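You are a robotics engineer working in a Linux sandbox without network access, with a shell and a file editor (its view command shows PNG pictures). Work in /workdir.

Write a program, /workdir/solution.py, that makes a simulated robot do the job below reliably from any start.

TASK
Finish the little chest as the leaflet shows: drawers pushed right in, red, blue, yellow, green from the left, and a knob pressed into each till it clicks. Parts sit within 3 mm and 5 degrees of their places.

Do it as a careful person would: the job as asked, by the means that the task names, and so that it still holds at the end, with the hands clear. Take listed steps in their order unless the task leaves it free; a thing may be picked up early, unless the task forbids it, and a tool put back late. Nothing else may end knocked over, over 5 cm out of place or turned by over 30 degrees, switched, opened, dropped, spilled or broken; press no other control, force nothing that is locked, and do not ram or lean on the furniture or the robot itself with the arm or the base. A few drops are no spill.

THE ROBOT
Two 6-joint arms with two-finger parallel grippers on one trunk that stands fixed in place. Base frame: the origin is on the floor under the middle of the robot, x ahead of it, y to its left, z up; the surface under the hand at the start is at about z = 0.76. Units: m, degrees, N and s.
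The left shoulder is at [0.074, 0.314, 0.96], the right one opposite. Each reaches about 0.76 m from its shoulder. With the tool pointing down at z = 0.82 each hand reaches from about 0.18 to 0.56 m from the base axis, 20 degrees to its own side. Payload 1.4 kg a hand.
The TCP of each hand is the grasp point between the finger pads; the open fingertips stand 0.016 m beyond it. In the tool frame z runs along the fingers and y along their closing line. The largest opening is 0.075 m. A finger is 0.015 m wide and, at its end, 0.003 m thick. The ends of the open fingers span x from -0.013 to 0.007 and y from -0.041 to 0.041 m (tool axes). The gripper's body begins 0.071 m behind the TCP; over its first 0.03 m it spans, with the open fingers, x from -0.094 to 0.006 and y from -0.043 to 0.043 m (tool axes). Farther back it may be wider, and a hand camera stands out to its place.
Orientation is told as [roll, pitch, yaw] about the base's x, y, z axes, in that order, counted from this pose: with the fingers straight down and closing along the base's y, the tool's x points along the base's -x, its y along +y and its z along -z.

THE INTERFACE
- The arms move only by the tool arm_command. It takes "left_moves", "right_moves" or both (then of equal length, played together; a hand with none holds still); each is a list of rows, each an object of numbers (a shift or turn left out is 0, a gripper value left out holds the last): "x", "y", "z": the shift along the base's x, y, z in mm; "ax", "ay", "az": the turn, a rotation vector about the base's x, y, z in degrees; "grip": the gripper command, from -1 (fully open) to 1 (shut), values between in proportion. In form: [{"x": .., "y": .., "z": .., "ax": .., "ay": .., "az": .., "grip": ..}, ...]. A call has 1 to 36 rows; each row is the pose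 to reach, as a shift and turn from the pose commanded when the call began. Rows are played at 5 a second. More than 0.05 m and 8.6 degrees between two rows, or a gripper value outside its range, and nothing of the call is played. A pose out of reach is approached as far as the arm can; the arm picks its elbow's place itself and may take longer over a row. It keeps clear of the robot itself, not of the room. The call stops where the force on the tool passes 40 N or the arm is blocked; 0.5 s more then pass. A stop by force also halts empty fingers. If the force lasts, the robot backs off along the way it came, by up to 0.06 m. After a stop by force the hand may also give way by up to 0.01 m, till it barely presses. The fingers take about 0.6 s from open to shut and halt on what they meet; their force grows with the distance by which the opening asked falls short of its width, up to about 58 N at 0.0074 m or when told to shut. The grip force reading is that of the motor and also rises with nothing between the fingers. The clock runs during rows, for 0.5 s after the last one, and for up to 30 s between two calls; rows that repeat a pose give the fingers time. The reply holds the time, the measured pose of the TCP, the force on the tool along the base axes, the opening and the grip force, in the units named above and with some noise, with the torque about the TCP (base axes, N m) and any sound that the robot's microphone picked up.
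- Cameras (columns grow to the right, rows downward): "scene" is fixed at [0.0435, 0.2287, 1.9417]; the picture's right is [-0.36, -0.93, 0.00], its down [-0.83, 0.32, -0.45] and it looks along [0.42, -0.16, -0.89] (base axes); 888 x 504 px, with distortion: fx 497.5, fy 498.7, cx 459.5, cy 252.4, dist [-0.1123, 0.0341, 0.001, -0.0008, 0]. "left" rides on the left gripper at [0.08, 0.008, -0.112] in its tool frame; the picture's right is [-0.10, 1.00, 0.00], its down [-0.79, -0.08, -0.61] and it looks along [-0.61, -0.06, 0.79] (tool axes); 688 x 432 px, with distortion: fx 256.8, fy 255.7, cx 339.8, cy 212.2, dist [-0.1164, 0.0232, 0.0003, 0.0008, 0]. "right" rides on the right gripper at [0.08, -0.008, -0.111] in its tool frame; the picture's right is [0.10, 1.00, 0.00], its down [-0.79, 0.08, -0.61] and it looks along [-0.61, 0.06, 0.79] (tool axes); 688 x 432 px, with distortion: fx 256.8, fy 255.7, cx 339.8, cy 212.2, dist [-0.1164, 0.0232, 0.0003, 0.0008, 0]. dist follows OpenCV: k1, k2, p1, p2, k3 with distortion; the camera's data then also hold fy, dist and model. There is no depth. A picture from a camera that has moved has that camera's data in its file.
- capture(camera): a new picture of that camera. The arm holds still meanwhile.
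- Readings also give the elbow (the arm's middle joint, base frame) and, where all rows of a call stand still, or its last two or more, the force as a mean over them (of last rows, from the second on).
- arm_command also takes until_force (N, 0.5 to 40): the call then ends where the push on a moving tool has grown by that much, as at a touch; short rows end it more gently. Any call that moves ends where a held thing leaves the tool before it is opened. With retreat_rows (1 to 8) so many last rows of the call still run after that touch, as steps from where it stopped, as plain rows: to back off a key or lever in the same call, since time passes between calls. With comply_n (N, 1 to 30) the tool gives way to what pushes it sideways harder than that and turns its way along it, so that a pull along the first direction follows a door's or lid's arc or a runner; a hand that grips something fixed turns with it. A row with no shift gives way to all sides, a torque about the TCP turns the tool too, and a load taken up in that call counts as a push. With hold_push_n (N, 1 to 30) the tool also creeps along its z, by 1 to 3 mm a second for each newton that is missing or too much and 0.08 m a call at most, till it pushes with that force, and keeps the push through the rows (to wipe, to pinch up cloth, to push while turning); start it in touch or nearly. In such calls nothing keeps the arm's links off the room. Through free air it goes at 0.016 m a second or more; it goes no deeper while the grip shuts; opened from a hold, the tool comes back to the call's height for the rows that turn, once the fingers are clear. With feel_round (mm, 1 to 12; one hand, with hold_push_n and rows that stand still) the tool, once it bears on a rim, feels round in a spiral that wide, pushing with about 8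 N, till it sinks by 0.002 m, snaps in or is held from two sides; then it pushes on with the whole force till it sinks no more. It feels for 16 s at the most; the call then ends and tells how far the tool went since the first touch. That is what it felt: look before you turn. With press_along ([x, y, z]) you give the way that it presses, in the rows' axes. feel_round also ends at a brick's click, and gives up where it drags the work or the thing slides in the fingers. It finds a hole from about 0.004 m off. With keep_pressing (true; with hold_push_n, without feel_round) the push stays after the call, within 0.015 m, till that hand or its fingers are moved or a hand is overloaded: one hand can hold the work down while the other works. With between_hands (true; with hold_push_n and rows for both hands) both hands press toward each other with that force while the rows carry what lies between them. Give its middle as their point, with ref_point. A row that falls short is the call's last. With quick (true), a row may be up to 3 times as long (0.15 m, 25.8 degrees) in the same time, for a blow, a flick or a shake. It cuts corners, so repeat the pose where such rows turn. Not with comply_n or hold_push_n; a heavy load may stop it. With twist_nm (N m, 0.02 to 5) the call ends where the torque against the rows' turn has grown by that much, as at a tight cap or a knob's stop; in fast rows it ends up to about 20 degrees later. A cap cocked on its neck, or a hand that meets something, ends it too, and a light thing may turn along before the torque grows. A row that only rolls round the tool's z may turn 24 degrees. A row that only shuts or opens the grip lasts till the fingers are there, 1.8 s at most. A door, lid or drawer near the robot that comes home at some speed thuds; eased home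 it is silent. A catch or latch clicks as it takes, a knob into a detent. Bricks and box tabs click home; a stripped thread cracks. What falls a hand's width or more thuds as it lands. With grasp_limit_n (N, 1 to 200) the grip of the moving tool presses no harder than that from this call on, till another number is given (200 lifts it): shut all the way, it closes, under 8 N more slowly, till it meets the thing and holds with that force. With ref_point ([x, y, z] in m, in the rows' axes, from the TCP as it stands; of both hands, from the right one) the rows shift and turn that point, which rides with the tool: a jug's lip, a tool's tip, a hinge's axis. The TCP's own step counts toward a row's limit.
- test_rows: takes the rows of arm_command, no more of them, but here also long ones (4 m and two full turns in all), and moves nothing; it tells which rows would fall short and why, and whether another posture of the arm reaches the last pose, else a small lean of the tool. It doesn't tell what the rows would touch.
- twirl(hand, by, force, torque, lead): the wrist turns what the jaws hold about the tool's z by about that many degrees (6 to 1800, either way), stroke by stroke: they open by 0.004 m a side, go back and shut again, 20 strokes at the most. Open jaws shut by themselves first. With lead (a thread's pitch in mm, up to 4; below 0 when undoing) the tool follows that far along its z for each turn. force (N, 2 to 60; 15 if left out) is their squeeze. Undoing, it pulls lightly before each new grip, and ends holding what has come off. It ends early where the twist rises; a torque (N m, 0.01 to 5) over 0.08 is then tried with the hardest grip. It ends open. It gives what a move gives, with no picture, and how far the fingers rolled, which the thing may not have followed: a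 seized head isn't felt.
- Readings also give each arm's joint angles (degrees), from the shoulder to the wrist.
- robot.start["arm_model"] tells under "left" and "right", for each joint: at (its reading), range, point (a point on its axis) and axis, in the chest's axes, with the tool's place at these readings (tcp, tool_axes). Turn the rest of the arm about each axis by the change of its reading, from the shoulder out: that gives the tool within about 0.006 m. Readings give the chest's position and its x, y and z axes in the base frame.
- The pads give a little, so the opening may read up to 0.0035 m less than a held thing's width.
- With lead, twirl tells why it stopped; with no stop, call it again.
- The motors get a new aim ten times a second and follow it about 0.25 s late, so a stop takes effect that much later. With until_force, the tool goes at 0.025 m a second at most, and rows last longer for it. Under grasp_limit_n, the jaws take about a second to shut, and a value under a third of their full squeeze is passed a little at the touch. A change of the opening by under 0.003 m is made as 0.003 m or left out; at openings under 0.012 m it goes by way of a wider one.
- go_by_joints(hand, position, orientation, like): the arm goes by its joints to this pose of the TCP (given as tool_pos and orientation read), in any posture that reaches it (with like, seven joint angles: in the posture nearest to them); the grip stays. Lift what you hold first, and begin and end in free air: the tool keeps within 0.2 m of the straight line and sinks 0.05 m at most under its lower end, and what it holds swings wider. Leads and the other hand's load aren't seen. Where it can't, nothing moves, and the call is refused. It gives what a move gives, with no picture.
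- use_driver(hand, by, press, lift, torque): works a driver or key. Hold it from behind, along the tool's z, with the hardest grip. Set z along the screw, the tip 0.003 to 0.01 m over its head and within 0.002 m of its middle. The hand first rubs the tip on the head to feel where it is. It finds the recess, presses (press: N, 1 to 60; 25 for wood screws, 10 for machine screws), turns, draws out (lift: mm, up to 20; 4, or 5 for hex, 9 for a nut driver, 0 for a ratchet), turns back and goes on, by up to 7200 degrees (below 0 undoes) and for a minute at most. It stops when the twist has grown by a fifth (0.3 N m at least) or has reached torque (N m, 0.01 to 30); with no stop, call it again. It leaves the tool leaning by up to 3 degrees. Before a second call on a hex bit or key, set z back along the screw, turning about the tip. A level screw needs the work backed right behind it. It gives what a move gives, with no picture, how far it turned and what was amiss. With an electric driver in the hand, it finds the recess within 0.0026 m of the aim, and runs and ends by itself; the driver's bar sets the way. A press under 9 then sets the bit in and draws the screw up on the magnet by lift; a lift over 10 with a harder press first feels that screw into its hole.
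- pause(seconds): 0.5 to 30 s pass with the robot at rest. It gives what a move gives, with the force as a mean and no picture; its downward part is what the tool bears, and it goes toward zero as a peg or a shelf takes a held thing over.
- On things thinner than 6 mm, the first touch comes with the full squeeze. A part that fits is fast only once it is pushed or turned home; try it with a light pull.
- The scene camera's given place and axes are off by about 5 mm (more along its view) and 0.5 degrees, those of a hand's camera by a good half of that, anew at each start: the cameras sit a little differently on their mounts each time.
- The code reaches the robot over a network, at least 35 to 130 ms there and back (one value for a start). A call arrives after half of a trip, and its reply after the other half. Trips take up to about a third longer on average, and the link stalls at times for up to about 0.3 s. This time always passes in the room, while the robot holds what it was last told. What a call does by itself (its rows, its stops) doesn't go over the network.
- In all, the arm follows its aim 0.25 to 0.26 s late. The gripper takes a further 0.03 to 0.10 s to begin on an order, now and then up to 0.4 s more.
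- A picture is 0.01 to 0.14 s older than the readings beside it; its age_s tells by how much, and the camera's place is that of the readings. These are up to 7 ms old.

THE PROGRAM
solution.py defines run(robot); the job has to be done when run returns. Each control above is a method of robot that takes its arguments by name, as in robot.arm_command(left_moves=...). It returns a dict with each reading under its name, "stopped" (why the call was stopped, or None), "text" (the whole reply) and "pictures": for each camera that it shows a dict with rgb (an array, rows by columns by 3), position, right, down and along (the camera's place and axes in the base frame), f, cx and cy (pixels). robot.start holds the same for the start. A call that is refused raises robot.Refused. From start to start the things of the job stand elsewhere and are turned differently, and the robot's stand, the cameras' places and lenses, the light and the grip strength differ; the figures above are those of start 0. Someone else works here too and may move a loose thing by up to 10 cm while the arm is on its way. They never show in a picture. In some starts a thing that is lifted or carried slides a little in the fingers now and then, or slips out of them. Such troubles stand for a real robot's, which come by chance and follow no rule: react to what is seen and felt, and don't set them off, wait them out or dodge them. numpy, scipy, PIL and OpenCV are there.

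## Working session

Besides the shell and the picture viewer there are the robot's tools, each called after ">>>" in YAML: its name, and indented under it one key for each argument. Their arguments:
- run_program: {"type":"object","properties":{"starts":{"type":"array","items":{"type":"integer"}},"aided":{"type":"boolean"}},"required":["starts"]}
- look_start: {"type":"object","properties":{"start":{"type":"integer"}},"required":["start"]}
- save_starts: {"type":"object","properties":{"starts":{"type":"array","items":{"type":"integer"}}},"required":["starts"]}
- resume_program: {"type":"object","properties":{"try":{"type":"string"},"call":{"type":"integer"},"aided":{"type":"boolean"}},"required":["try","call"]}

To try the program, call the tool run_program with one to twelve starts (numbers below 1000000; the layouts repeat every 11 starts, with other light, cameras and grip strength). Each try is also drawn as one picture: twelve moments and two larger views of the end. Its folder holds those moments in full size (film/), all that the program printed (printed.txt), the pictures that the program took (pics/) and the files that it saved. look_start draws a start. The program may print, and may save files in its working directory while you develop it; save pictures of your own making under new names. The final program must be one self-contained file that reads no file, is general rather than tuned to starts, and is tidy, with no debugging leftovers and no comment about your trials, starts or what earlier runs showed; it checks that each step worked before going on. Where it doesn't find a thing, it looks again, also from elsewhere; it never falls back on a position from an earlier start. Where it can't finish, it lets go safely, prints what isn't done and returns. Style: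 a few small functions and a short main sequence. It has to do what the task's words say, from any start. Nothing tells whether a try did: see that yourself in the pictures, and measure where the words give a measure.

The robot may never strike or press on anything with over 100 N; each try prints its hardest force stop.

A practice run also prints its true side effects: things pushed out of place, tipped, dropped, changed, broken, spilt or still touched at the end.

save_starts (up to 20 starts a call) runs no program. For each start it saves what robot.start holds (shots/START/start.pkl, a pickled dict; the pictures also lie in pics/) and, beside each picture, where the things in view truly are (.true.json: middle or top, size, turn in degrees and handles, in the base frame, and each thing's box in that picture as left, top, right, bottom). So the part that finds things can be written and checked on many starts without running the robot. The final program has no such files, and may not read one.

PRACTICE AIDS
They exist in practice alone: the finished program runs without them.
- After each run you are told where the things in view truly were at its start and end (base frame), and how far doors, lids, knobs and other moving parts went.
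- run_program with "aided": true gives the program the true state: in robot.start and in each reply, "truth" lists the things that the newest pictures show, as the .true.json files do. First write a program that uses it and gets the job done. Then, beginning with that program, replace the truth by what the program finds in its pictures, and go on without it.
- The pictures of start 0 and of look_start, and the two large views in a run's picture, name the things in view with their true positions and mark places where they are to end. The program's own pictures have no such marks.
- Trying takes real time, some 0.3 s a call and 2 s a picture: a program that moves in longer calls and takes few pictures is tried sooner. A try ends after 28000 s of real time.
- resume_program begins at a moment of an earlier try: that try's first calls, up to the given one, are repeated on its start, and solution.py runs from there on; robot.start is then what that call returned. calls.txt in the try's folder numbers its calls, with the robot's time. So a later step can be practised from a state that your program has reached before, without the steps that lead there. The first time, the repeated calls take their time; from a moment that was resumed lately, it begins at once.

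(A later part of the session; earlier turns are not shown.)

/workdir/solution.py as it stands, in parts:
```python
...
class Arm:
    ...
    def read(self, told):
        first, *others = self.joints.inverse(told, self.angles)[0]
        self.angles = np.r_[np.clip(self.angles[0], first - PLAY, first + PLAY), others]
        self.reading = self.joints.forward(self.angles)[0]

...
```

>>> run_program:
  starts: [48151,62342,71003,90210,123457,250001,314159,271828,500500,777777,865432]

```text
start 48151: the program ran to its end; ended at 627 s after 374 calls; force stops 0; side effects: none; picture: runs/034_start48151/film.png
truly, at the start (base frame, m): red drawer middle [0.418, -0.32, 0.821], turned -90.0 degrees; blue drawer middle [0.418, -0.405, 0.821], turned -90.0 degrees; yellow drawer middle [0.418, 0.08, 0.821], turned -90.0 degrees; green drawer middle [0.418, 0.165, 0.821], turned -90.0 degrees; drawer knob middle [0.518, 0.155, 0.832], turned -90.0 degrees; drawer knob middle [0.518, 0.09, 0.832], turned -90.0 degrees; drawer knob middle [0.518, -0.33, 0.832], turned -90.0 degrees; drawer knob middle [0.518, -0.395, 0.832], turned -90.0 degrees; paint cup middle [0.57, 0.35, 0.79], turned -90.0 degrees; chest work board middle [0.455, -0.12, 0.805], turned -90.0 degrees; small chest middle [0.495, -0.12, 0.834], turned -90.0 degrees; mixing cup middle [0.582, 0.258, 0.795], turned -90.0 degrees; drying box door middle [0.651, -0.326, 0.887], turned to 0.0 degrees (shut 0.0, open 110.0); glue bowl middle [0.57, 0.465, 0.78], turned -90.0 degrees; drying box knob middle [0.644, -0.504, 0.84], turned to -35.0 degrees (shut -35.0, open 35.0); bead bowl middle [0.7, 0.24, 0.783], turned -90.0 degrees
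truly, at the end (base frame, m): red drawer middle [0.493, -0.029, 0.839], turned -90.0 degrees; blue drawer middle [0.493, -0.09, 0.839], turned -90.0 degrees; yellow drawer middle [0.493, -0.151, 0.839], turned -90.0 degrees; green drawer middle [0.493, -0.211, 0.839], turned -90.0 degrees; drawer knob middle [0.453, -0.09, 0.839], turned -90.0 degrees; drawer knob middle [0.453, -0.029, 0.839], turned -90.0 degrees; drawer knob middle [0.453, -0.211, 0.839], turned -90.0 degrees; drawer knob middle [0.453, -0.151, 0.839], turned -90.0 degrees; drying box plug middle [0.57, -0.698, 0.92], turned -180.0 degrees; paint cup middle [0.57, 0.35, 0.79], turned -90.0 degrees; mixing cup middle [0.582, 0.258, 0.795], turned -90.0 degrees; glue bowl middle [0.57, 0.465, 0.78], turned -90.0 degrees; drying box knob middle [0.644, -0.504, 0.84], turned to -35.0 degrees (shut -35.0, open 35.0); drying box cord middle [0.622, -0.64, 0.791]; bead jar lid middle [0.72, 0.36, 0.847], turned -90.0 degrees; 34 mm flat brush middle [0.328, 0.652, 0.774], turned -155.0 degrees
truly, parts that move: drying box door turns from 0 (shut) to 110 (open) degrees: 0 at the start, 0 to 0 on the way, 0 at the end; drying box knob turns from -35 (shut) to 35 (open) degrees: -35 at the start, -35 to -35 on the way, -35 at the end
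Trouble: the green drawer is not where it was
Trouble: the knob does not find the blue drawer's hole
The chest is finished.

start 62342: the program ran to its end; ended at 430 s after 247 calls; force stops 0; side effects: none; picture: runs/034_start62342/film.png
truly, at the start (base frame, m): red drawer middle [0.468, -0.32, 0.821], turned -90.0 degrees; blue drawer middle [0.468, -0.405, 0.821], turned -90.0 degrees; yellow drawer middle [0.468, 0.08, 0.821], turned -90.0 degrees; green drawer middle [0.468, 0.165, 0.821], turned -90.0 degrees; drawer knob middle [0.568, 0.155, 0.832], turned -90.0 degrees; drawer knob middle [0.568, 0.09, 0.832], turned -90.0 degrees; drawer knob middle [0.568, -0.33, 0.832], turned -90.0 degrees; drawer knob middle [0.568, -0.395, 0.832], turned -90.0 degrees; paint cup middle [0.62, 0.35, 0.79], turned -90.0 degrees; mixing cup middle [0.632, 0.258, 0.795], turned -90.0 degrees; glue bowl middle [0.62, 0.465, 0.78], turned -90.0 degrees; drying box plug middle [0.62, -0.698, 0.92], turned -180.0 degrees; 34 mm flat brush middle [0.378, 0.652, 0.774], turned -155.0 degrees; bead bowl middle [0.75, 0.24, 0.783], turned -90.0 degrees; bead jar lid middle [0.77, 0.36, 0.847], turned -90.0 degrees; bead jar middle [0.77, 0.36, 0.805], turned -90.0 degrees
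truly, at the end (base frame, m): red drawer middle [0.543, -0.029, 0.839], turned -90.0 degrees; blue drawer middle [0.543, -0.09, 0.839], turned -90.0 degrees; yellow drawer middle [0.543, -0.15, 0.839], turned -90.0 degrees; green drawer middle [0.543, -0.212, 0.839], turned -90.0 degrees; drawer knob middle [0.503, -0.09, 0.839], turned -90.0 degrees; drawer knob middle [0.503, -0.029, 0.839], turned -90.0 degrees; drawer knob middle [0.503, -0.212, 0.839], turned -90.0 degrees; drawer knob middle [0.503, -0.15, 0.839], turned -90.0 degrees; drying box plug middle [0.62, -0.698, 0.92], turned -180.0 degrees; paint cup middle [0.62, 0.35, 0.79], turned -90.0 degrees; mixing cup middle [0.632, 0.258, 0.795], turned -90.0 degrees; glue bowl middle [0.62, 0.465, 0.78], turned -90.0 degrees; drying box knob middle [0.694, -0.504, 0.84], turned to -35.0 degrees (shut -35.0, open 35.0); drying box cord middle [0.672, -0.64, 0.791]; bead jar lid middle [0.77, 0.36, 0.847], turned -90.0 degrees; 34 mm flat brush middle [0.378, 0.652, 0.774], turned -155.0 degrees
truly, parts that move: drying box knob turns from -35 (shut) to 35 (open) degrees: -35 at the start, -35 to -35 on the way, -35 at the end; drying box door turns from 0 (shut) to 110 (open) degrees: 0 at the start, 0 to 0 on the way, 0 at the end
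The chest is finished.

start 71003: the program ran to its end; ended at 513 s after 258 calls; force stops 0; side effects: none; picture: runs/034_start71003/film.png
truly, at the start (base frame, m): red drawer middle [0.418, -0.22, 0.821], turned -90.0 degrees; blue drawer middle [0.418, -0.305, 0.821], turned -90.0 degrees; yellow drawer middle [0.418, 0.18, 0.821], turned -90.0 degrees; green drawer middle [0.418, 0.265, 0.821], turned -90.0 degrees; drawer knob middle [0.518, 0.255, 0.832], turned -90.0 degrees; drawer knob middle [0.518, 0.19, 0.832], turned -90.0 degrees; drawer knob middle [0.518, -0.23, 0.832], turned -90.0 degrees; drawer knob middle [0.518, -0.295, 0.832], turned -90.0 degrees; mixing cup middle [0.582, 0.358, 0.795], turned -90.0 degrees; paint cup middle [0.57, 0.45, 0.79], turned -90.0 degrees; drying box door middle [0.651, -0.226, 0.887], turned to 0.0 degrees (shut 0.0, open 110.0); drying box knob middle [0.644, -0.404, 0.84], turned to -35.0 degrees (shut -35.0, open 35.0); chest work board middle [0.455, -0.02, 0.805], turned -90.0 degrees; small chest middle [0.495, -0.02, 0.834], turned -90.0 degrees; bead bowl middle [0.7, 0.34, 0.783], turned -90.0 degrees; glue bowl middle [0.57, 0.565, 0.78], turned -90.0 degrees
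truly, at the end (base frame, m): red drawer middle [0.493, 0.072, 0.839], turned -90.0 degrees; blue drawer middle [0.493, 0.011, 0.839], turned -90.0 degrees; yellow drawer middle [0.493, -0.051, 0.839], turned -90.0 degrees; green drawer middle [0.493, -0.111, 0.839], turned -90.0 degrees; drawer knob middle [0.453, 0.011, 0.839], turned -90.0 degrees; drawer knob middle [0.453, 0.072, 0.839], turned -90.0 degrees; drawer knob middle [0.453, -0.111, 0.839], turned -90.0 degrees; drawer knob middle [0.453, -0.051, 0.839], turned -90.0 degrees; drying box plug middle [0.57, -0.598, 0.92], turned -180.0 degrees; paint cup middle [0.57, 0.45, 0.79], turned -90.0 degrees; mixing cup middle [0.582, 0.358, 0.795], turned -90.0 degrees; glue bowl middle [0.57, 0.565, 0.78], turned -90.0 degrees; drying box cord middle [0.622, -0.54, 0.791]; drying box knob middle [0.644, -0.404, 0.84], turned to -35.0 degrees (shut -35.0, open 35.0); bead jar lid middle [0.72, 0.46, 0.847], turned -90.0 degrees; bead jar middle [0.72, 0.46, 0.805], turned -90.0 degrees
truly, parts that move: drying box door turns from 0 (shut) to 110 (open) degrees: 0 at the start, 0 to 0 on the way, 0 at the end; drying box knob turns from -35 (shut) to 35 (open) degrees: -35 at the start, -35 to -35 on the way, -35 at the end
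The chest is finished.

start 90210: the program ran to its end; ended at 440 s after 217 calls; force stops 0; side effects: none; picture: runs/034_start90210/film.png
truly, at the start (base frame, m): red drawer middle [0.418, -0.22, 0.821], turned -90.0 degrees; blue drawer middle [0.418, -0.305, 0.821], turned -90.0 degrees; yellow drawer middle [0.418, 0.18, 0.821], turned -90.0 degrees; green drawer middle [0.418, 0.265, 0.821], turned -90.0 degrees; drawer knob middle [0.518, 0.255, 0.832], turned -90.0 degrees; drawer knob middle [0.518, 0.19, 0.832], turned -90.0 degrees; drawer knob middle [0.518, -0.23, 0.832], turned -90.0 degrees; drawer knob middle [0.518, -0.295, 0.832], turned -90.0 degrees; mixing cup middle [0.582, 0.358, 0.795], turned -90.0 degrees; paint cup middle [0.57, 0.45, 0.79], turned -90.0 degrees; drying box door middle [0.651, -0.226, 0.887], turned to 0.0 degrees (shut 0.0, open 110.0); drying box knob middle [0.644, -0.404, 0.84], turned to -35.0 degrees (shut -35.0, open 35.0); chest work board middle [0.455, -0.02, 0.805], turned -90.0 degrees; small chest middle [0.495, -0.02, 0.834], turned -90.0 degrees; bead bowl middle [0.7, 0.34, 0.783], turned -90.0 degrees; glue bowl middle [0.57, 0.565, 0.78], turned -90.0 degrees
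truly, at the end (base frame, m): red drawer middle [0.493, 0.071, 0.839], turned -90.0 degrees; blue drawer middle [0.493, 0.01, 0.839], turned -90.0 degrees; yellow drawer middle [0.493, -0.051, 0.839], turned -90.0 degrees; green drawer middle [0.493, -0.112, 0.839], turned -90.0 degrees; drawer knob middle [0.453, 0.01, 0.839], turned -90.0 degrees; drawer knob middle [0.453, 0.071, 0.839], turned -90.0 degrees; drawer knob middle [0.453, -0.112, 0.839], turned -90.0 degrees; drawer knob middle [0.453, -0.051, 0.839], turned -90.0 degrees; drying box plug middle [0.57, -0.598, 0.92], turned -180.0 degrees; paint cup middle [0.57, 0.45, 0.79], turned -90.0 degrees; mixing cup middle [0.582, 0.358, 0.795], turned -90.0 degrees; glue bowl middle [0.57, 0.565, 0.78], turned -90.0 degrees; drying box knob middle [0.644, -0.404, 0.84], turned to -35.0 degrees (shut -35.0, open 35.0); drying box cord middle [0.622, -0.54, 0.791]; bead jar lid middle [0.72, 0.46, 0.847], turned -90.0 degrees; 34 mm flat brush middle [0.328, 0.752, 0.774], turned -155.0 degrees
truly, parts that move: drying box door turns from 0 (shut) to 110 (open) degrees: 0 at the start, 0 to 0 on the way, 0 at the end; drying box knob turns from -35 (shut) to 35 (open) degrees: -35 at the start, -35 to -35 on the way, -35 at the end
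Trouble: the green drawer is not where it was
The chest is finished.

start 123457: the program ran to its end; ended at 417 s after 224 calls; force stops 0; side effects: none; picture: runs/034_start123457/film.png
truly, at the start (base frame, m): red drawer middle [0.418, -0.32, 0.821], turned -90.0 degrees; blue drawer middle [0.418, -0.405, 0.821], turned -90.0 degrees; yellow drawer middle [0.418, 0.08, 0.821], turned -90.0 degrees; green drawer middle [0.418, 0.165, 0.821], turned -90.0 degrees; drawer knob middle [0.518, 0.155, 0.832], turned -90.0 degrees; drawer knob middle [0.518, 0.09, 0.832], turned -90.0 degrees; drawer knob middle [0.518, -0.33, 0.832], turned -90.0 degrees; drawer knob middle [0.518, -0.395, 0.832], turned -90.0 degrees; paint cup middle [0.57, 0.35, 0.79], turned -90.0 degrees; chest work board middle [0.455, -0.12, 0.805], turned -90.0 degrees; small chest middle [0.495, -0.12, 0.834], turned -90.0 degrees; mixing cup middle [0.582, 0.258, 0.795], turned -90.0 degrees; drying box door middle [0.651, -0.326, 0.887], turned to 0.0 degrees (shut 0.0, open 110.0); glue bowl middle [0.57, 0.465, 0.78], turned -90.0 degrees; drying box knob middle [0.644, -0.504, 0.84], turned to -35.0 degrees (shut -35.0, open 35.0); bead bowl middle [0.7, 0.24, 0.783], turned -90.0 degrees
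truly, at the end (base frame, m): red drawer middle [0.493, -0.029, 0.839], turned -90.0 degrees; blue drawer middle [0.493, -0.09, 0.839], turned -90.0 degrees; yellow drawer middle [0.493, -0.151, 0.839], turned -90.0 degrees; green drawer middle [0.493, -0.212, 0.839], turned -90.0 degrees; drawer knob middle [0.453, -0.09, 0.839], turned -90.0 degrees; drawer knob middle [0.453, -0.029, 0.839], turned -90.0 degrees; drawer knob middle [0.453, -0.212, 0.839], turned -90.0 degrees; drawer knob middle [0.453, -0.151, 0.839], turned -90.0 degrees; drying box plug middle [0.57, -0.698, 0.92], turned -180.0 degrees; paint cup middle [0.57, 0.35, 0.79], turned -90.0 degrees; mixing cup middle [0.582, 0.258, 0.795], turned -90.0 degrees; glue bowl middle [0.57, 0.465, 0.78], turned -90.0 degrees; drying box knob middle [0.644, -0.504, 0.84], turned to -35.0 degrees (shut -35.0, open 35.0); drying box cord middle [0.622, -0.64, 0.791]; 34 mm flat brush middle [0.328, 0.652, 0.774], turned -155.0 degrees; bead jar lid middle [0.72, 0.36, 0.847], turned -90.0 degrees
truly, parts that move: drying box door turns from 0 (shut) to 110 (open) degrees: 0 at the start, 0 to 0 on the way, 0 at the end; drying box knob turns from -35 (shut) to 35 (open) degrees: -35 at the start, -35 to -35 on the way, -35 at the end
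The chest is finished.

start 250001: the program ran to its end; ended at 427 s after 225 calls; force stops 0; side effects: none; picture: runs/034_start250001/film.png
truly, at the start (base frame, m): red drawer middle [0.418, -0.32, 0.821], turned -90.0 degrees; blue drawer middle [0.418, -0.405, 0.821], turned -90.0 degrees; yellow drawer middle [0.418, 0.08, 0.821], turned -90.0 degrees; green drawer middle [0.418, 0.165, 0.821], turned -90.0 degrees; drawer knob middle [0.518, 0.155, 0.832], turned -90.0 degrees; drawer knob middle [0.518, 0.09, 0.832], turned -90.0 degrees; drawer knob middle [0.518, -0.33, 0.832], turned -90.0 degrees; drawer knob middle [0.518, -0.395, 0.832], turned -90.0 degrees; paint cup middle [0.57, 0.35, 0.79], turned -90.0 degrees; chest work board middle [0.455, -0.12, 0.805], turned -90.0 degrees; small chest middle [0.495, -0.12, 0.834], turned -90.0 degrees; mixing cup middle [0.582, 0.258, 0.795], turned -90.0 degrees; drying box door middle [0.651, -0.326, 0.887], turned to 0.0 degrees (shut 0.0, open 110.0); glue bowl middle [0.57, 0.465, 0.78], turned -90.0 degrees; drying box knob middle [0.644, -0.504, 0.84], turned to -35.0 degrees (shut -35.0, open 35.0); bead bowl middle [0.7, 0.24, 0.783], turned -90.0 degrees
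truly, at the end (base frame, m): red drawer middle [0.493, -0.029, 0.839], turned -90.0 degrees; blue drawer middle [0.493, -0.09, 0.839], turned -90.0 degrees; yellow drawer middle [0.493, -0.15, 0.839], turned -90.0 degrees; green drawer middle [0.493, -0.212, 0.839], turned -90.0 degrees; drawer knob middle [0.453, -0.09, 0.839], turned -90.0 degrees; drawer knob middle [0.453, -0.029, 0.839], turned -90.0 degrees; drawer knob middle [0.453, -0.212, 0.839], turned -90.0 degrees; drawer knob middle [0.453, -0.151, 0.839], turned -90.0 degrees; drying box plug middle [0.57, -0.698, 0.92], turned -180.0 degrees; paint cup middle [0.57, 0.35, 0.79], turned -90.0 degrees; mixing cup middle [0.582, 0.258, 0.795], turned -90.0 degrees; glue bowl middle [0.57, 0.465, 0.78], turned -90.0 degrees; drying box knob middle [0.644, -0.504, 0.84], turned to -35.0 degrees (shut -35.0, open 35.0); drying box cord middle [0.622, -0.64, 0.791]; bead jar lid middle [0.72, 0.36, 0.847], turned -90.0 degrees; 34 mm flat brush middle [0.328, 0.652, 0.774], turned -155.0 degrees
truly, parts that move: drying box door turns from 0 (shut) to 110 (open) degrees: 0 at the start, 0 to 0 on the way, 0 at the end; drying box knob turns from -35 (shut) to 35 (open) degrees: -35 at the start, -35 to -35 on the way, -35 at the end
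The chest is finished.

start 314159: the program ran to its end; ended at 430 s after 217 calls; force stops 0; side effects: none; picture: runs/034_start314159/film.png
truly, at the start (base frame, m): red drawer middle [0.418, -0.22, 0.821], turned -90.0 degrees; blue drawer middle [0.418, -0.305, 0.821], turned -90.0 degrees; yellow drawer middle [0.418, 0.18, 0.821], turned -90.0 degrees; green drawer middle [0.418, 0.265, 0.821], turned -90.0 degrees; drawer knob middle [0.518, 0.255, 0.832], turned -90.0 degrees; drawer knob middle [0.518, 0.19, 0.832], turned -90.0 degrees; drawer knob middle [0.518, -0.23, 0.832], turned -90.0 degrees; drawer knob middle [0.518, -0.295, 0.832], turned -90.0 degrees; mixing cup middle [0.582, 0.358, 0.795], turned -90.0 degrees; paint cup middle [0.57, 0.45, 0.79], turned -90.0 degrees; drying box door middle [0.651, -0.226, 0.887], turned to 0.0 degrees (shut 0.0, open 110.0); drying box knob middle [0.644, -0.404, 0.84], turned to -35.0 degrees (shut -35.0, open 35.0); chest work board middle [0.455, -0.02, 0.805], turned -90.0 degrees; small chest middle [0.495, -0.02, 0.834], turned -90.0 degrees; bead bowl middle [0.7, 0.34, 0.783], turned -90.0 degrees; glue bowl middle [0.57, 0.565, 0.78], turned -90.0 degrees
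truly, at the end (base frame, m): red drawer middle [0.493, 0.071, 0.839], turned -90.0 degrees; blue drawer middle [0.493, 0.01, 0.839], turned -90.0 degrees; yellow drawer middle [0.493, -0.051, 0.839], turned -90.0 degrees; green drawer middle [0.493, -0.112, 0.839], turned -90.0 degrees; drawer knob middle [0.453, 0.01, 0.839], turned -90.0 degrees; drawer knob middle [0.453, 0.071, 0.839], turned -90.0 degrees; drawer knob middle [0.453, -0.112, 0.839], turned -90.0 degrees; drawer knob middle [0.453, -0.051, 0.839], turned -90.0 degrees; drying box plug middle [0.57, -0.598, 0.92], turned -180.0 degrees; paint cup middle [0.57, 0.45, 0.79], turned -90.0 degrees; mixing cup middle [0.582, 0.358, 0.795], turned -90.0 degrees; glue bowl middle [0.57, 0.565, 0.78], turned -90.0 degrees; drying box knob middle [0.644, -0.404, 0.84], turned to -35.0 degrees (shut -35.0, open 35.0); drying box cord middle [0.622, -0.54, 0.791]; 34 mm flat brush middle [0.328, 0.752, 0.774], turned -155.0 degrees; bead jar lid middle [0.72, 0.46, 0.847], turned -90.0 degrees
truly, parts that move: drying box door turns from 0 (shut) to 110 (open) degrees: 0 at the start, 0 to 0 on the way, 0 at the end; drying box knob turns from -35 (shut) to 35 (open) degrees: -35 at the start, -35 to -35 on the way, -35 at the end
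The chest is finished.

start 271828: the program ran to its end; ended at 459 s after 245 calls; force stops 0; side effects: none; picture: runs/034_start271828/film.png
truly, at the start (base frame, m): red drawer middle [0.418, -0.22, 0.821], turned -90.0 degrees; blue drawer middle [0.418, -0.305, 0.821], turned -90.0 degrees; yellow drawer middle [0.418, 0.18, 0.821], turned -90.0 degrees; green drawer middle [0.418, 0.265, 0.821], turned -90.0 degrees; drawer knob middle [0.518, 0.255, 0.832], turned -90.0 degrees; drawer knob middle [0.518, 0.19, 0.832], turned -90.0 degrees; drawer knob middle [0.518, -0.23, 0.832], turned -90.0 degrees; drawer knob middle [0.518, -0.295, 0.832], turned -90.0 degrees; mixing cup middle [0.582, 0.358, 0.795], turned -90.0 degrees; paint cup middle [0.57, 0.45, 0.79], turned -90.0 degrees; drying box door middle [0.651, -0.226, 0.887], turned to 0.0 degrees (shut 0.0, open 110.0); drying box knob middle [0.644, -0.404, 0.84], turned to -35.0 degrees (shut -35.0, open 35.0); chest work board middle [0.455, -0.02, 0.805], turned -90.0 degrees; small chest middle [0.495, -0.02, 0.834], turned -90.0 degrees; bead bowl middle [0.7, 0.34, 0.783], turned -90.0 degrees; glue bowl middle [0.57, 0.565, 0.78], turned -90.0 degrees
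truly, at the end (base frame, m): red drawer middle [0.493, 0.072, 0.839], turned -90.0 degrees; blue drawer middle [0.493, 0.011, 0.839], turned -90.0 degrees; yellow drawer middle [0.493, -0.05, 0.839], turned -90.0 degrees; green drawer middle [0.493, -0.112, 0.839], turned -90.0 degrees; drawer knob middle [0.453, 0.011, 0.839], turned -90.0 degrees; drawer knob middle [0.453, 0.072, 0.839], turned -90.0 degrees; drawer knob middle [0.453, -0.112, 0.839], turned -90.0 degrees; drawer knob middle [0.453, -0.05, 0.839], turned -90.0 degrees; drying box plug middle [0.57, -0.598, 0.92], turned -180.0 degrees; paint cup middle [0.57, 0.45, 0.79], turned -90.0 degrees; mixing cup middle [0.582, 0.358, 0.795], turned -90.0 degrees; glue bowl middle [0.57, 0.565, 0.78], turned -90.0 degrees; drying box knob middle [0.644, -0.404, 0.84], turned to -35.0 degrees (shut -35.0, open 35.0); drying box cord middle [0.622, -0.54, 0.791]; bead jar lid middle [0.72, 0.46, 0.847], turned -90.0 degrees; 34 mm flat brush middle [0.328, 0.752, 0.774], turned -155.0 degrees
truly, parts that move: drying box door turns from 0 (shut) to 110 (open) degrees: 0 at the start, 0 to 0 on the way, 0 at the end; drying box knob turns from -35 (shut) to 35 (open) degrees: -35 at the start, -35 to -35 on the way, -35 at the end
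The chest is finished.

start 500500: the program ran to its end; ended at 417 s after 215 calls; force stops 0; side effects: none; picture: runs/034_start500500/film.png
truly, at the start (base frame, m): red drawer middle [0.418, -0.12, 0.821], turned -90.0 degrees; blue drawer middle [0.418, -0.205, 0.821], turned -90.0 degrees; yellow drawer middle [0.418, 0.28, 0.821], turned -90.0 degrees; green drawer middle [0.418, 0.365, 0.821], turned -90.0 degrees; drawer knob middle [0.518, 0.355, 0.832], turned -90.0 degrees; drawer knob middle [0.518, 0.29, 0.832], turned -90.0 degrees; drawer knob middle [0.518, -0.13, 0.832], turned -90.0 degrees; drawer knob middle [0.518, -0.195, 0.832], turned -90.0 degrees; drying box knob middle [0.644, -0.304, 0.84], turned to -35.0 degrees (shut -35.0, open 35.0); drying box plug middle [0.57, -0.498, 0.92], turned -180.0 degrees; drying box cord middle [0.622, -0.44, 0.791]; paint cup middle [0.57, 0.55, 0.79], turned -90.0 degrees; drying box door middle [0.651, -0.126, 0.887], turned to 0.0 degrees (shut 0.0, open 110.0); 34 mm flat brush middle [0.328, 0.852, 0.774], turned -155.0 degrees; glue bowl middle [0.57, 0.665, 0.78], turned -90.0 degrees; mixing cup middle [0.582, 0.458, 0.795], turned -90.0 degrees
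truly, at the end (base frame, m): red drawer middle [0.493, 0.172, 0.839], turned -90.0 degrees; blue drawer middle [0.493, 0.111, 0.839], turned -90.0 degrees; yellow drawer middle [0.493, 0.05, 0.839], turned -90.0 degrees; green drawer middle [0.493, -0.012, 0.839], turned -90.0 degrees; drawer knob middle [0.453, 0.111, 0.839], turned -90.0 degrees; drawer knob middle [0.453, 0.172, 0.839], turned -90.0 degrees; drawer knob middle [0.453, -0.012, 0.839], turned -90.0 degrees; drawer knob middle [0.453, 0.05, 0.839], turned -90.0 degrees; drying box plug middle [0.57, -0.498, 0.92], turned -180.0 degrees; paint cup middle [0.57, 0.55, 0.79], turned -90.0 degrees; mixing cup middle [0.582, 0.458, 0.795], turned -90.0 degrees; glue bowl middle [0.57, 0.665, 0.78], turned -90.0 degrees; drying box knob middle [0.644, -0.304, 0.84], turned to -35.0 degrees (shut -35.0, open 35.0); drying box cord middle [0.622, -0.44, 0.791]; bead jar lid middle [0.72, 0.56, 0.847], turned -90.0 degrees; bead bowl middle [0.7, 0.44, 0.783], turned -90.0 degrees
truly, parts that move: drying box knob turns from -35 (shut) to 35 (open) degrees: -35 at the start, -35 to -35 on the way, -35 at the end; drying box door turns from 0 (shut) to 110 (open) degrees: 0 at the start, 0 to 0 on the way, 0 at the end
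The chest is finished.

start 777777: the program ran to its end; ended at 408 s after 202 calls; force stops 0; side effects: none; picture: runs/034_start777777/film.png
truly, at the start (base frame, m): red drawer middle [0.418, -0.12, 0.821], turned -90.0 degrees; blue drawer middle [0.418, -0.205, 0.821], turned -90.0 degrees; yellow drawer middle [0.418, 0.28, 0.821], turned -90.0 degrees; green drawer middle [0.418, 0.365, 0.821], turned -90.0 degrees; drawer knob middle [0.518, 0.355, 0.832], turned -90.0 degrees; drawer knob middle [0.518, 0.29, 0.832], turned -90.0 degrees; drawer knob middle [0.518, -0.13, 0.832], turned -90.0 degrees; drawer knob middle [0.518, -0.195, 0.832], turned -90.0 degrees; drying box knob middle [0.644, -0.304, 0.84], turned to -35.0 degrees (shut -35.0, open 35.0); drying box plug middle [0.57, -0.498, 0.92], turned -180.0 degrees; drying box cord middle [0.622, -0.44, 0.791]; paint cup middle [0.57, 0.55, 0.79], turned -90.0 degrees; drying box door middle [0.651, -0.126, 0.887], turned to 0.0 degrees (shut 0.0, open 110.0); 34 mm flat brush middle [0.328, 0.852, 0.774], turned -155.0 degrees; glue bowl middle [0.57, 0.665, 0.78], turned -90.0 degrees; mixing cup middle [0.582, 0.458, 0.795], turned -90.0 degrees
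truly, at the end (base frame, m): red drawer middle [0.493, 0.172, 0.839], turned -90.0 degrees; blue drawer middle [0.493, 0.111, 0.839], turned -90.0 degrees; yellow drawer middle [0.493, 0.05, 0.839], turned -90.0 degrees; green drawer middle [0.493, -0.012, 0.839], turned -90.0 degrees; drawer knob middle [0.453, 0.111, 0.839], turned -90.0 degrees; drawer knob middle [0.453, 0.172, 0.839], turned -90.0 degrees; drawer knob middle [0.453, -0.012, 0.839], turned -90.0 degrees; drawer knob middle [0.453, 0.05, 0.839], turned -90.0 degrees; drying box plug middle [0.57, -0.498, 0.92], turned -180.0 degrees; paint cup middle [0.57, 0.55, 0.79], turned -90.0 degrees; mixing cup middle [0.582, 0.458, 0.795], turned -90.0 degrees; glue bowl middle [0.57, 0.665, 0.78], turned -90.0 degrees; drying box knob middle [0.644, -0.304, 0.84], turned to -35.0 degrees (shut -35.0, open 35.0); drying box cord middle [0.622, -0.44, 0.791]; bead jar lid middle [0.72, 0.56, 0.847], turned -90.0 degrees; bead bowl middle [0.7, 0.44, 0.783], turned -90.0 degrees
truly, parts that move: drying box knob turns from -35 (shut) to 35 (open) degrees: -35 at the start, -35 to -35 on the way, -35 at the end; drying box door turns from 0 (shut) to 110 (open) degrees: 0 at the start, 0 to 0 on the way, 0 at the end
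The chest is finished.

start 865432: the program ran to its end; ended at 417 s after 205 calls; force stops 0; side effects: none; picture: runs/034_start865432/film.png
truly, at the start (base frame, m): red drawer middle [0.418, -0.22, 0.821], turned -90.0 degrees; blue drawer middle [0.418, -0.305, 0.821], turned -90.0 degrees; yellow drawer middle [0.418, 0.18, 0.821], turned -90.0 degrees; green drawer middle [0.418, 0.265, 0.821], turned -90.0 degrees; drawer knob middle [0.518, 0.255, 0.832], turned -90.0 degrees; drawer knob middle [0.518, 0.19, 0.832], turned -90.0 degrees; drawer knob middle [0.518, -0.23, 0.832], turned -90.0 degrees; drawer knob middle [0.518, -0.295, 0.832], turned -90.0 degrees; mixing cup middle [0.582, 0.358, 0.795], turned -90.0 degrees; drying box door middle [0.651, -0.226, 0.887], turned to 0.0 degrees (shut 0.0, open 110.0); drying box knob middle [0.644, -0.404, 0.84], turned to -35.0 degrees (shut -35.0, open 35.0); chest work board middle [0.455, -0.02, 0.805], turned -90.0 degrees; small chest middle [0.495, -0.02, 0.834], turned -90.0 degrees; bead bowl middle [0.7, 0.34, 0.783], turned -90.0 degrees; glue bowl middle [0.57, 0.565, 0.78], turned -90.0 degrees; drying box plug middle [0.57, -0.598, 0.92], turned -180.0 degrees
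truly, at the end (base frame, m): red drawer middle [0.493, 0.071, 0.839], turned -90.0 degrees; blue drawer middle [0.493, 0.01, 0.839], turned -90.0 degrees; yellow drawer middle [0.493, -0.051, 0.839], turned -90.0 degrees; green drawer middle [0.493, -0.113, 0.839], turned -90.0 degrees; drawer knob middle [0.453, 0.01, 0.839], turned -90.0 degrees; drawer knob middle [0.453, 0.071, 0.839], turned -90.0 degrees; drawer knob middle [0.453, -0.113, 0.839], turned -90.0 degrees; drawer knob middle [0.453, -0.051, 0.839], turned -90.0 degrees; drying box plug middle [0.57, -0.598, 0.92], turned -180.0 degrees; paint cup middle [0.57, 0.45, 0.79], turned -90.0 degrees; mixing cup middle [0.582, 0.358, 0.795], turned -90.0 degrees; glue bowl middle [0.57, 0.565, 0.78], turned -90.0 degrees; drying box knob middle [0.644, -0.404, 0.84], turned to -35.0 degrees (shut -35.0, open 35.0); drying box cord middle [0.622, -0.54, 0.791]; bead jar lid middle [0.72, 0.46, 0.847], turned -90.0 degrees; 34 mm flat brush middle [0.328, 0.752, 0.774], turned -155.0 degrees
truly, parts that move: drying box door turns from 0 (shut) to 110 (open) degrees: 0 at the start, 0 to 0 on the way, 0 at the end; drying box knob turns from -35 (shut) to 35 (open) degrees: -35 at the start, -35 to -35 on the way, -35 at the end
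The chest is finished.
```

```bash
cd /workdir/runs/034_start48151; ls pics | grep png | tr '\n' ' ' | cut -c1-2600; echo; cat pics/$(ls pics | grep json | sed -n 60p) | head -c 600
```

```text
000_left.png 000_right.png 000_scene.png 003_scene.png 006_left.png 009_right.png 013_right.png 015_right.png 019_right.png 022_right.png 030_right.png 035_right.png 038_right.png 040_right.png 044_right.png 046_right.png 054_right.png 059_right.png 061_right.png 064_right.png 068_right.png 070_right.png 072_right.png 080_right.png 084_right.png 088_left.png 090_left.png 092_left.png 096_left.png 105_right.png 107_right.png 109_right.png 111_right.png 114_right.png 117_right.png 119_right.png 121_right.png 128_right.png 133_right.png 136_left.png 139_left.png 141_left.png 143_left.png 145_left.png 147_left.png 150_left.png 153_left.png 155_left.png 157_left.png 167_left.png 169_left.png 171_left.png 173_left.png 175_left.png 178_left.png 180_left.png 183_left.png 185_left.png 187_left.png 189_left.png 192_left.png 194_left.png 196_left.png 198_left.png 199_left.png 201_left.png 203_left.png 206_left.png 208_left.png 209_left.png 211_left.png 213_left.png 215_left.png 217_left.png 218_left.png 221_left.png 223_left.png 225_left.png 227_left.png 228_left.png 230_left.png 232_left.png 234_left.png 237_left.png 239_left.png 240_left.png 242_left.png 244_left.png 246_left.png 248_left.png 250_left.png 251_left.png 254_left.png 256_left.png 258_left.png 260_left.png 262_left.png 264_left.png 265_left.png 267_left.png 270_left.png 272_left.png 273_left.png 275_left.png 277_left.png 279_left.png 281_left.png 283_left.png 285_left.png 287_left.png 295_right.png 299_left.png 301_left.png 303_left.png 305_left.png 308_left.png 310_left.png 313_left.png 315_left.png 317_left.png 321_left.png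 323_left.png 325_left.png 327_left.png 329_left.png 331_left.png 334_left.png 345_left.png 348_right.png 350_right.png 352_right.png 355_right.png 357_right.png 360_right.png 362_right.png 364_right.png 366_right.png 368_right.png 375_right.png 378_right.png 380_right.png 382_right.png 384_right.png 386_right.png 388_right.png 391_right.png 393_right.png 395_right.png 397_right.png 406_right.png 408_right.png 410_right.png 412_right.png 414_right.png 

{"position": [0.2971, -0.0738, 0.8503], "right": [0.0278, 0.9907, 0.1329], "down": [0.0635, -0.1344, 0.9889], "along": [0.9976, -0.019, -0.0665], "f": 256.8, "cx": 339.8, "cy": 212.2, "fy": 255.7, "dist": [-0.1164, 0.0232, 0.0003, 0.0008, 0], "model": "radial", "age_s": 0.038}
```

```bash
cd /workdir; md5sum solution.py dev/final_v1.py; wc -l solution.py; python3 -c "import ast;ast.parse(open('solution.py').read());print('ok')"; grep -nE "open\(|pickle|imwrite|truth|np\.save|np\.load" solution.py; ls runs | tail -25; cat runs/034_start48151/printed.txt
```

```text
58fb96929bb82bf368c537c6b063e53c  solution.py
58fb96929bb82bf368c537c6b063e53c  dev/final_v1.py
1136 solution.py
ok
032_start219
032_start220
032_start221
033_start3001
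033_start3002
033_start3003
033_start3004
033_start3005
033_start3006
033_start3007
033_start3008
033_start3009
033_start3010
033_start3011
034_start123457
034_start250001
034_start271828
034_start314159
034_start48151
034_start500500
034_start62342
034_start71003
034_start777777
034_start865432
034_start90210
Trouble: the green drawer is not where it was
Trouble: the knob does not find the blue drawer's hole
The chest is finished.
```

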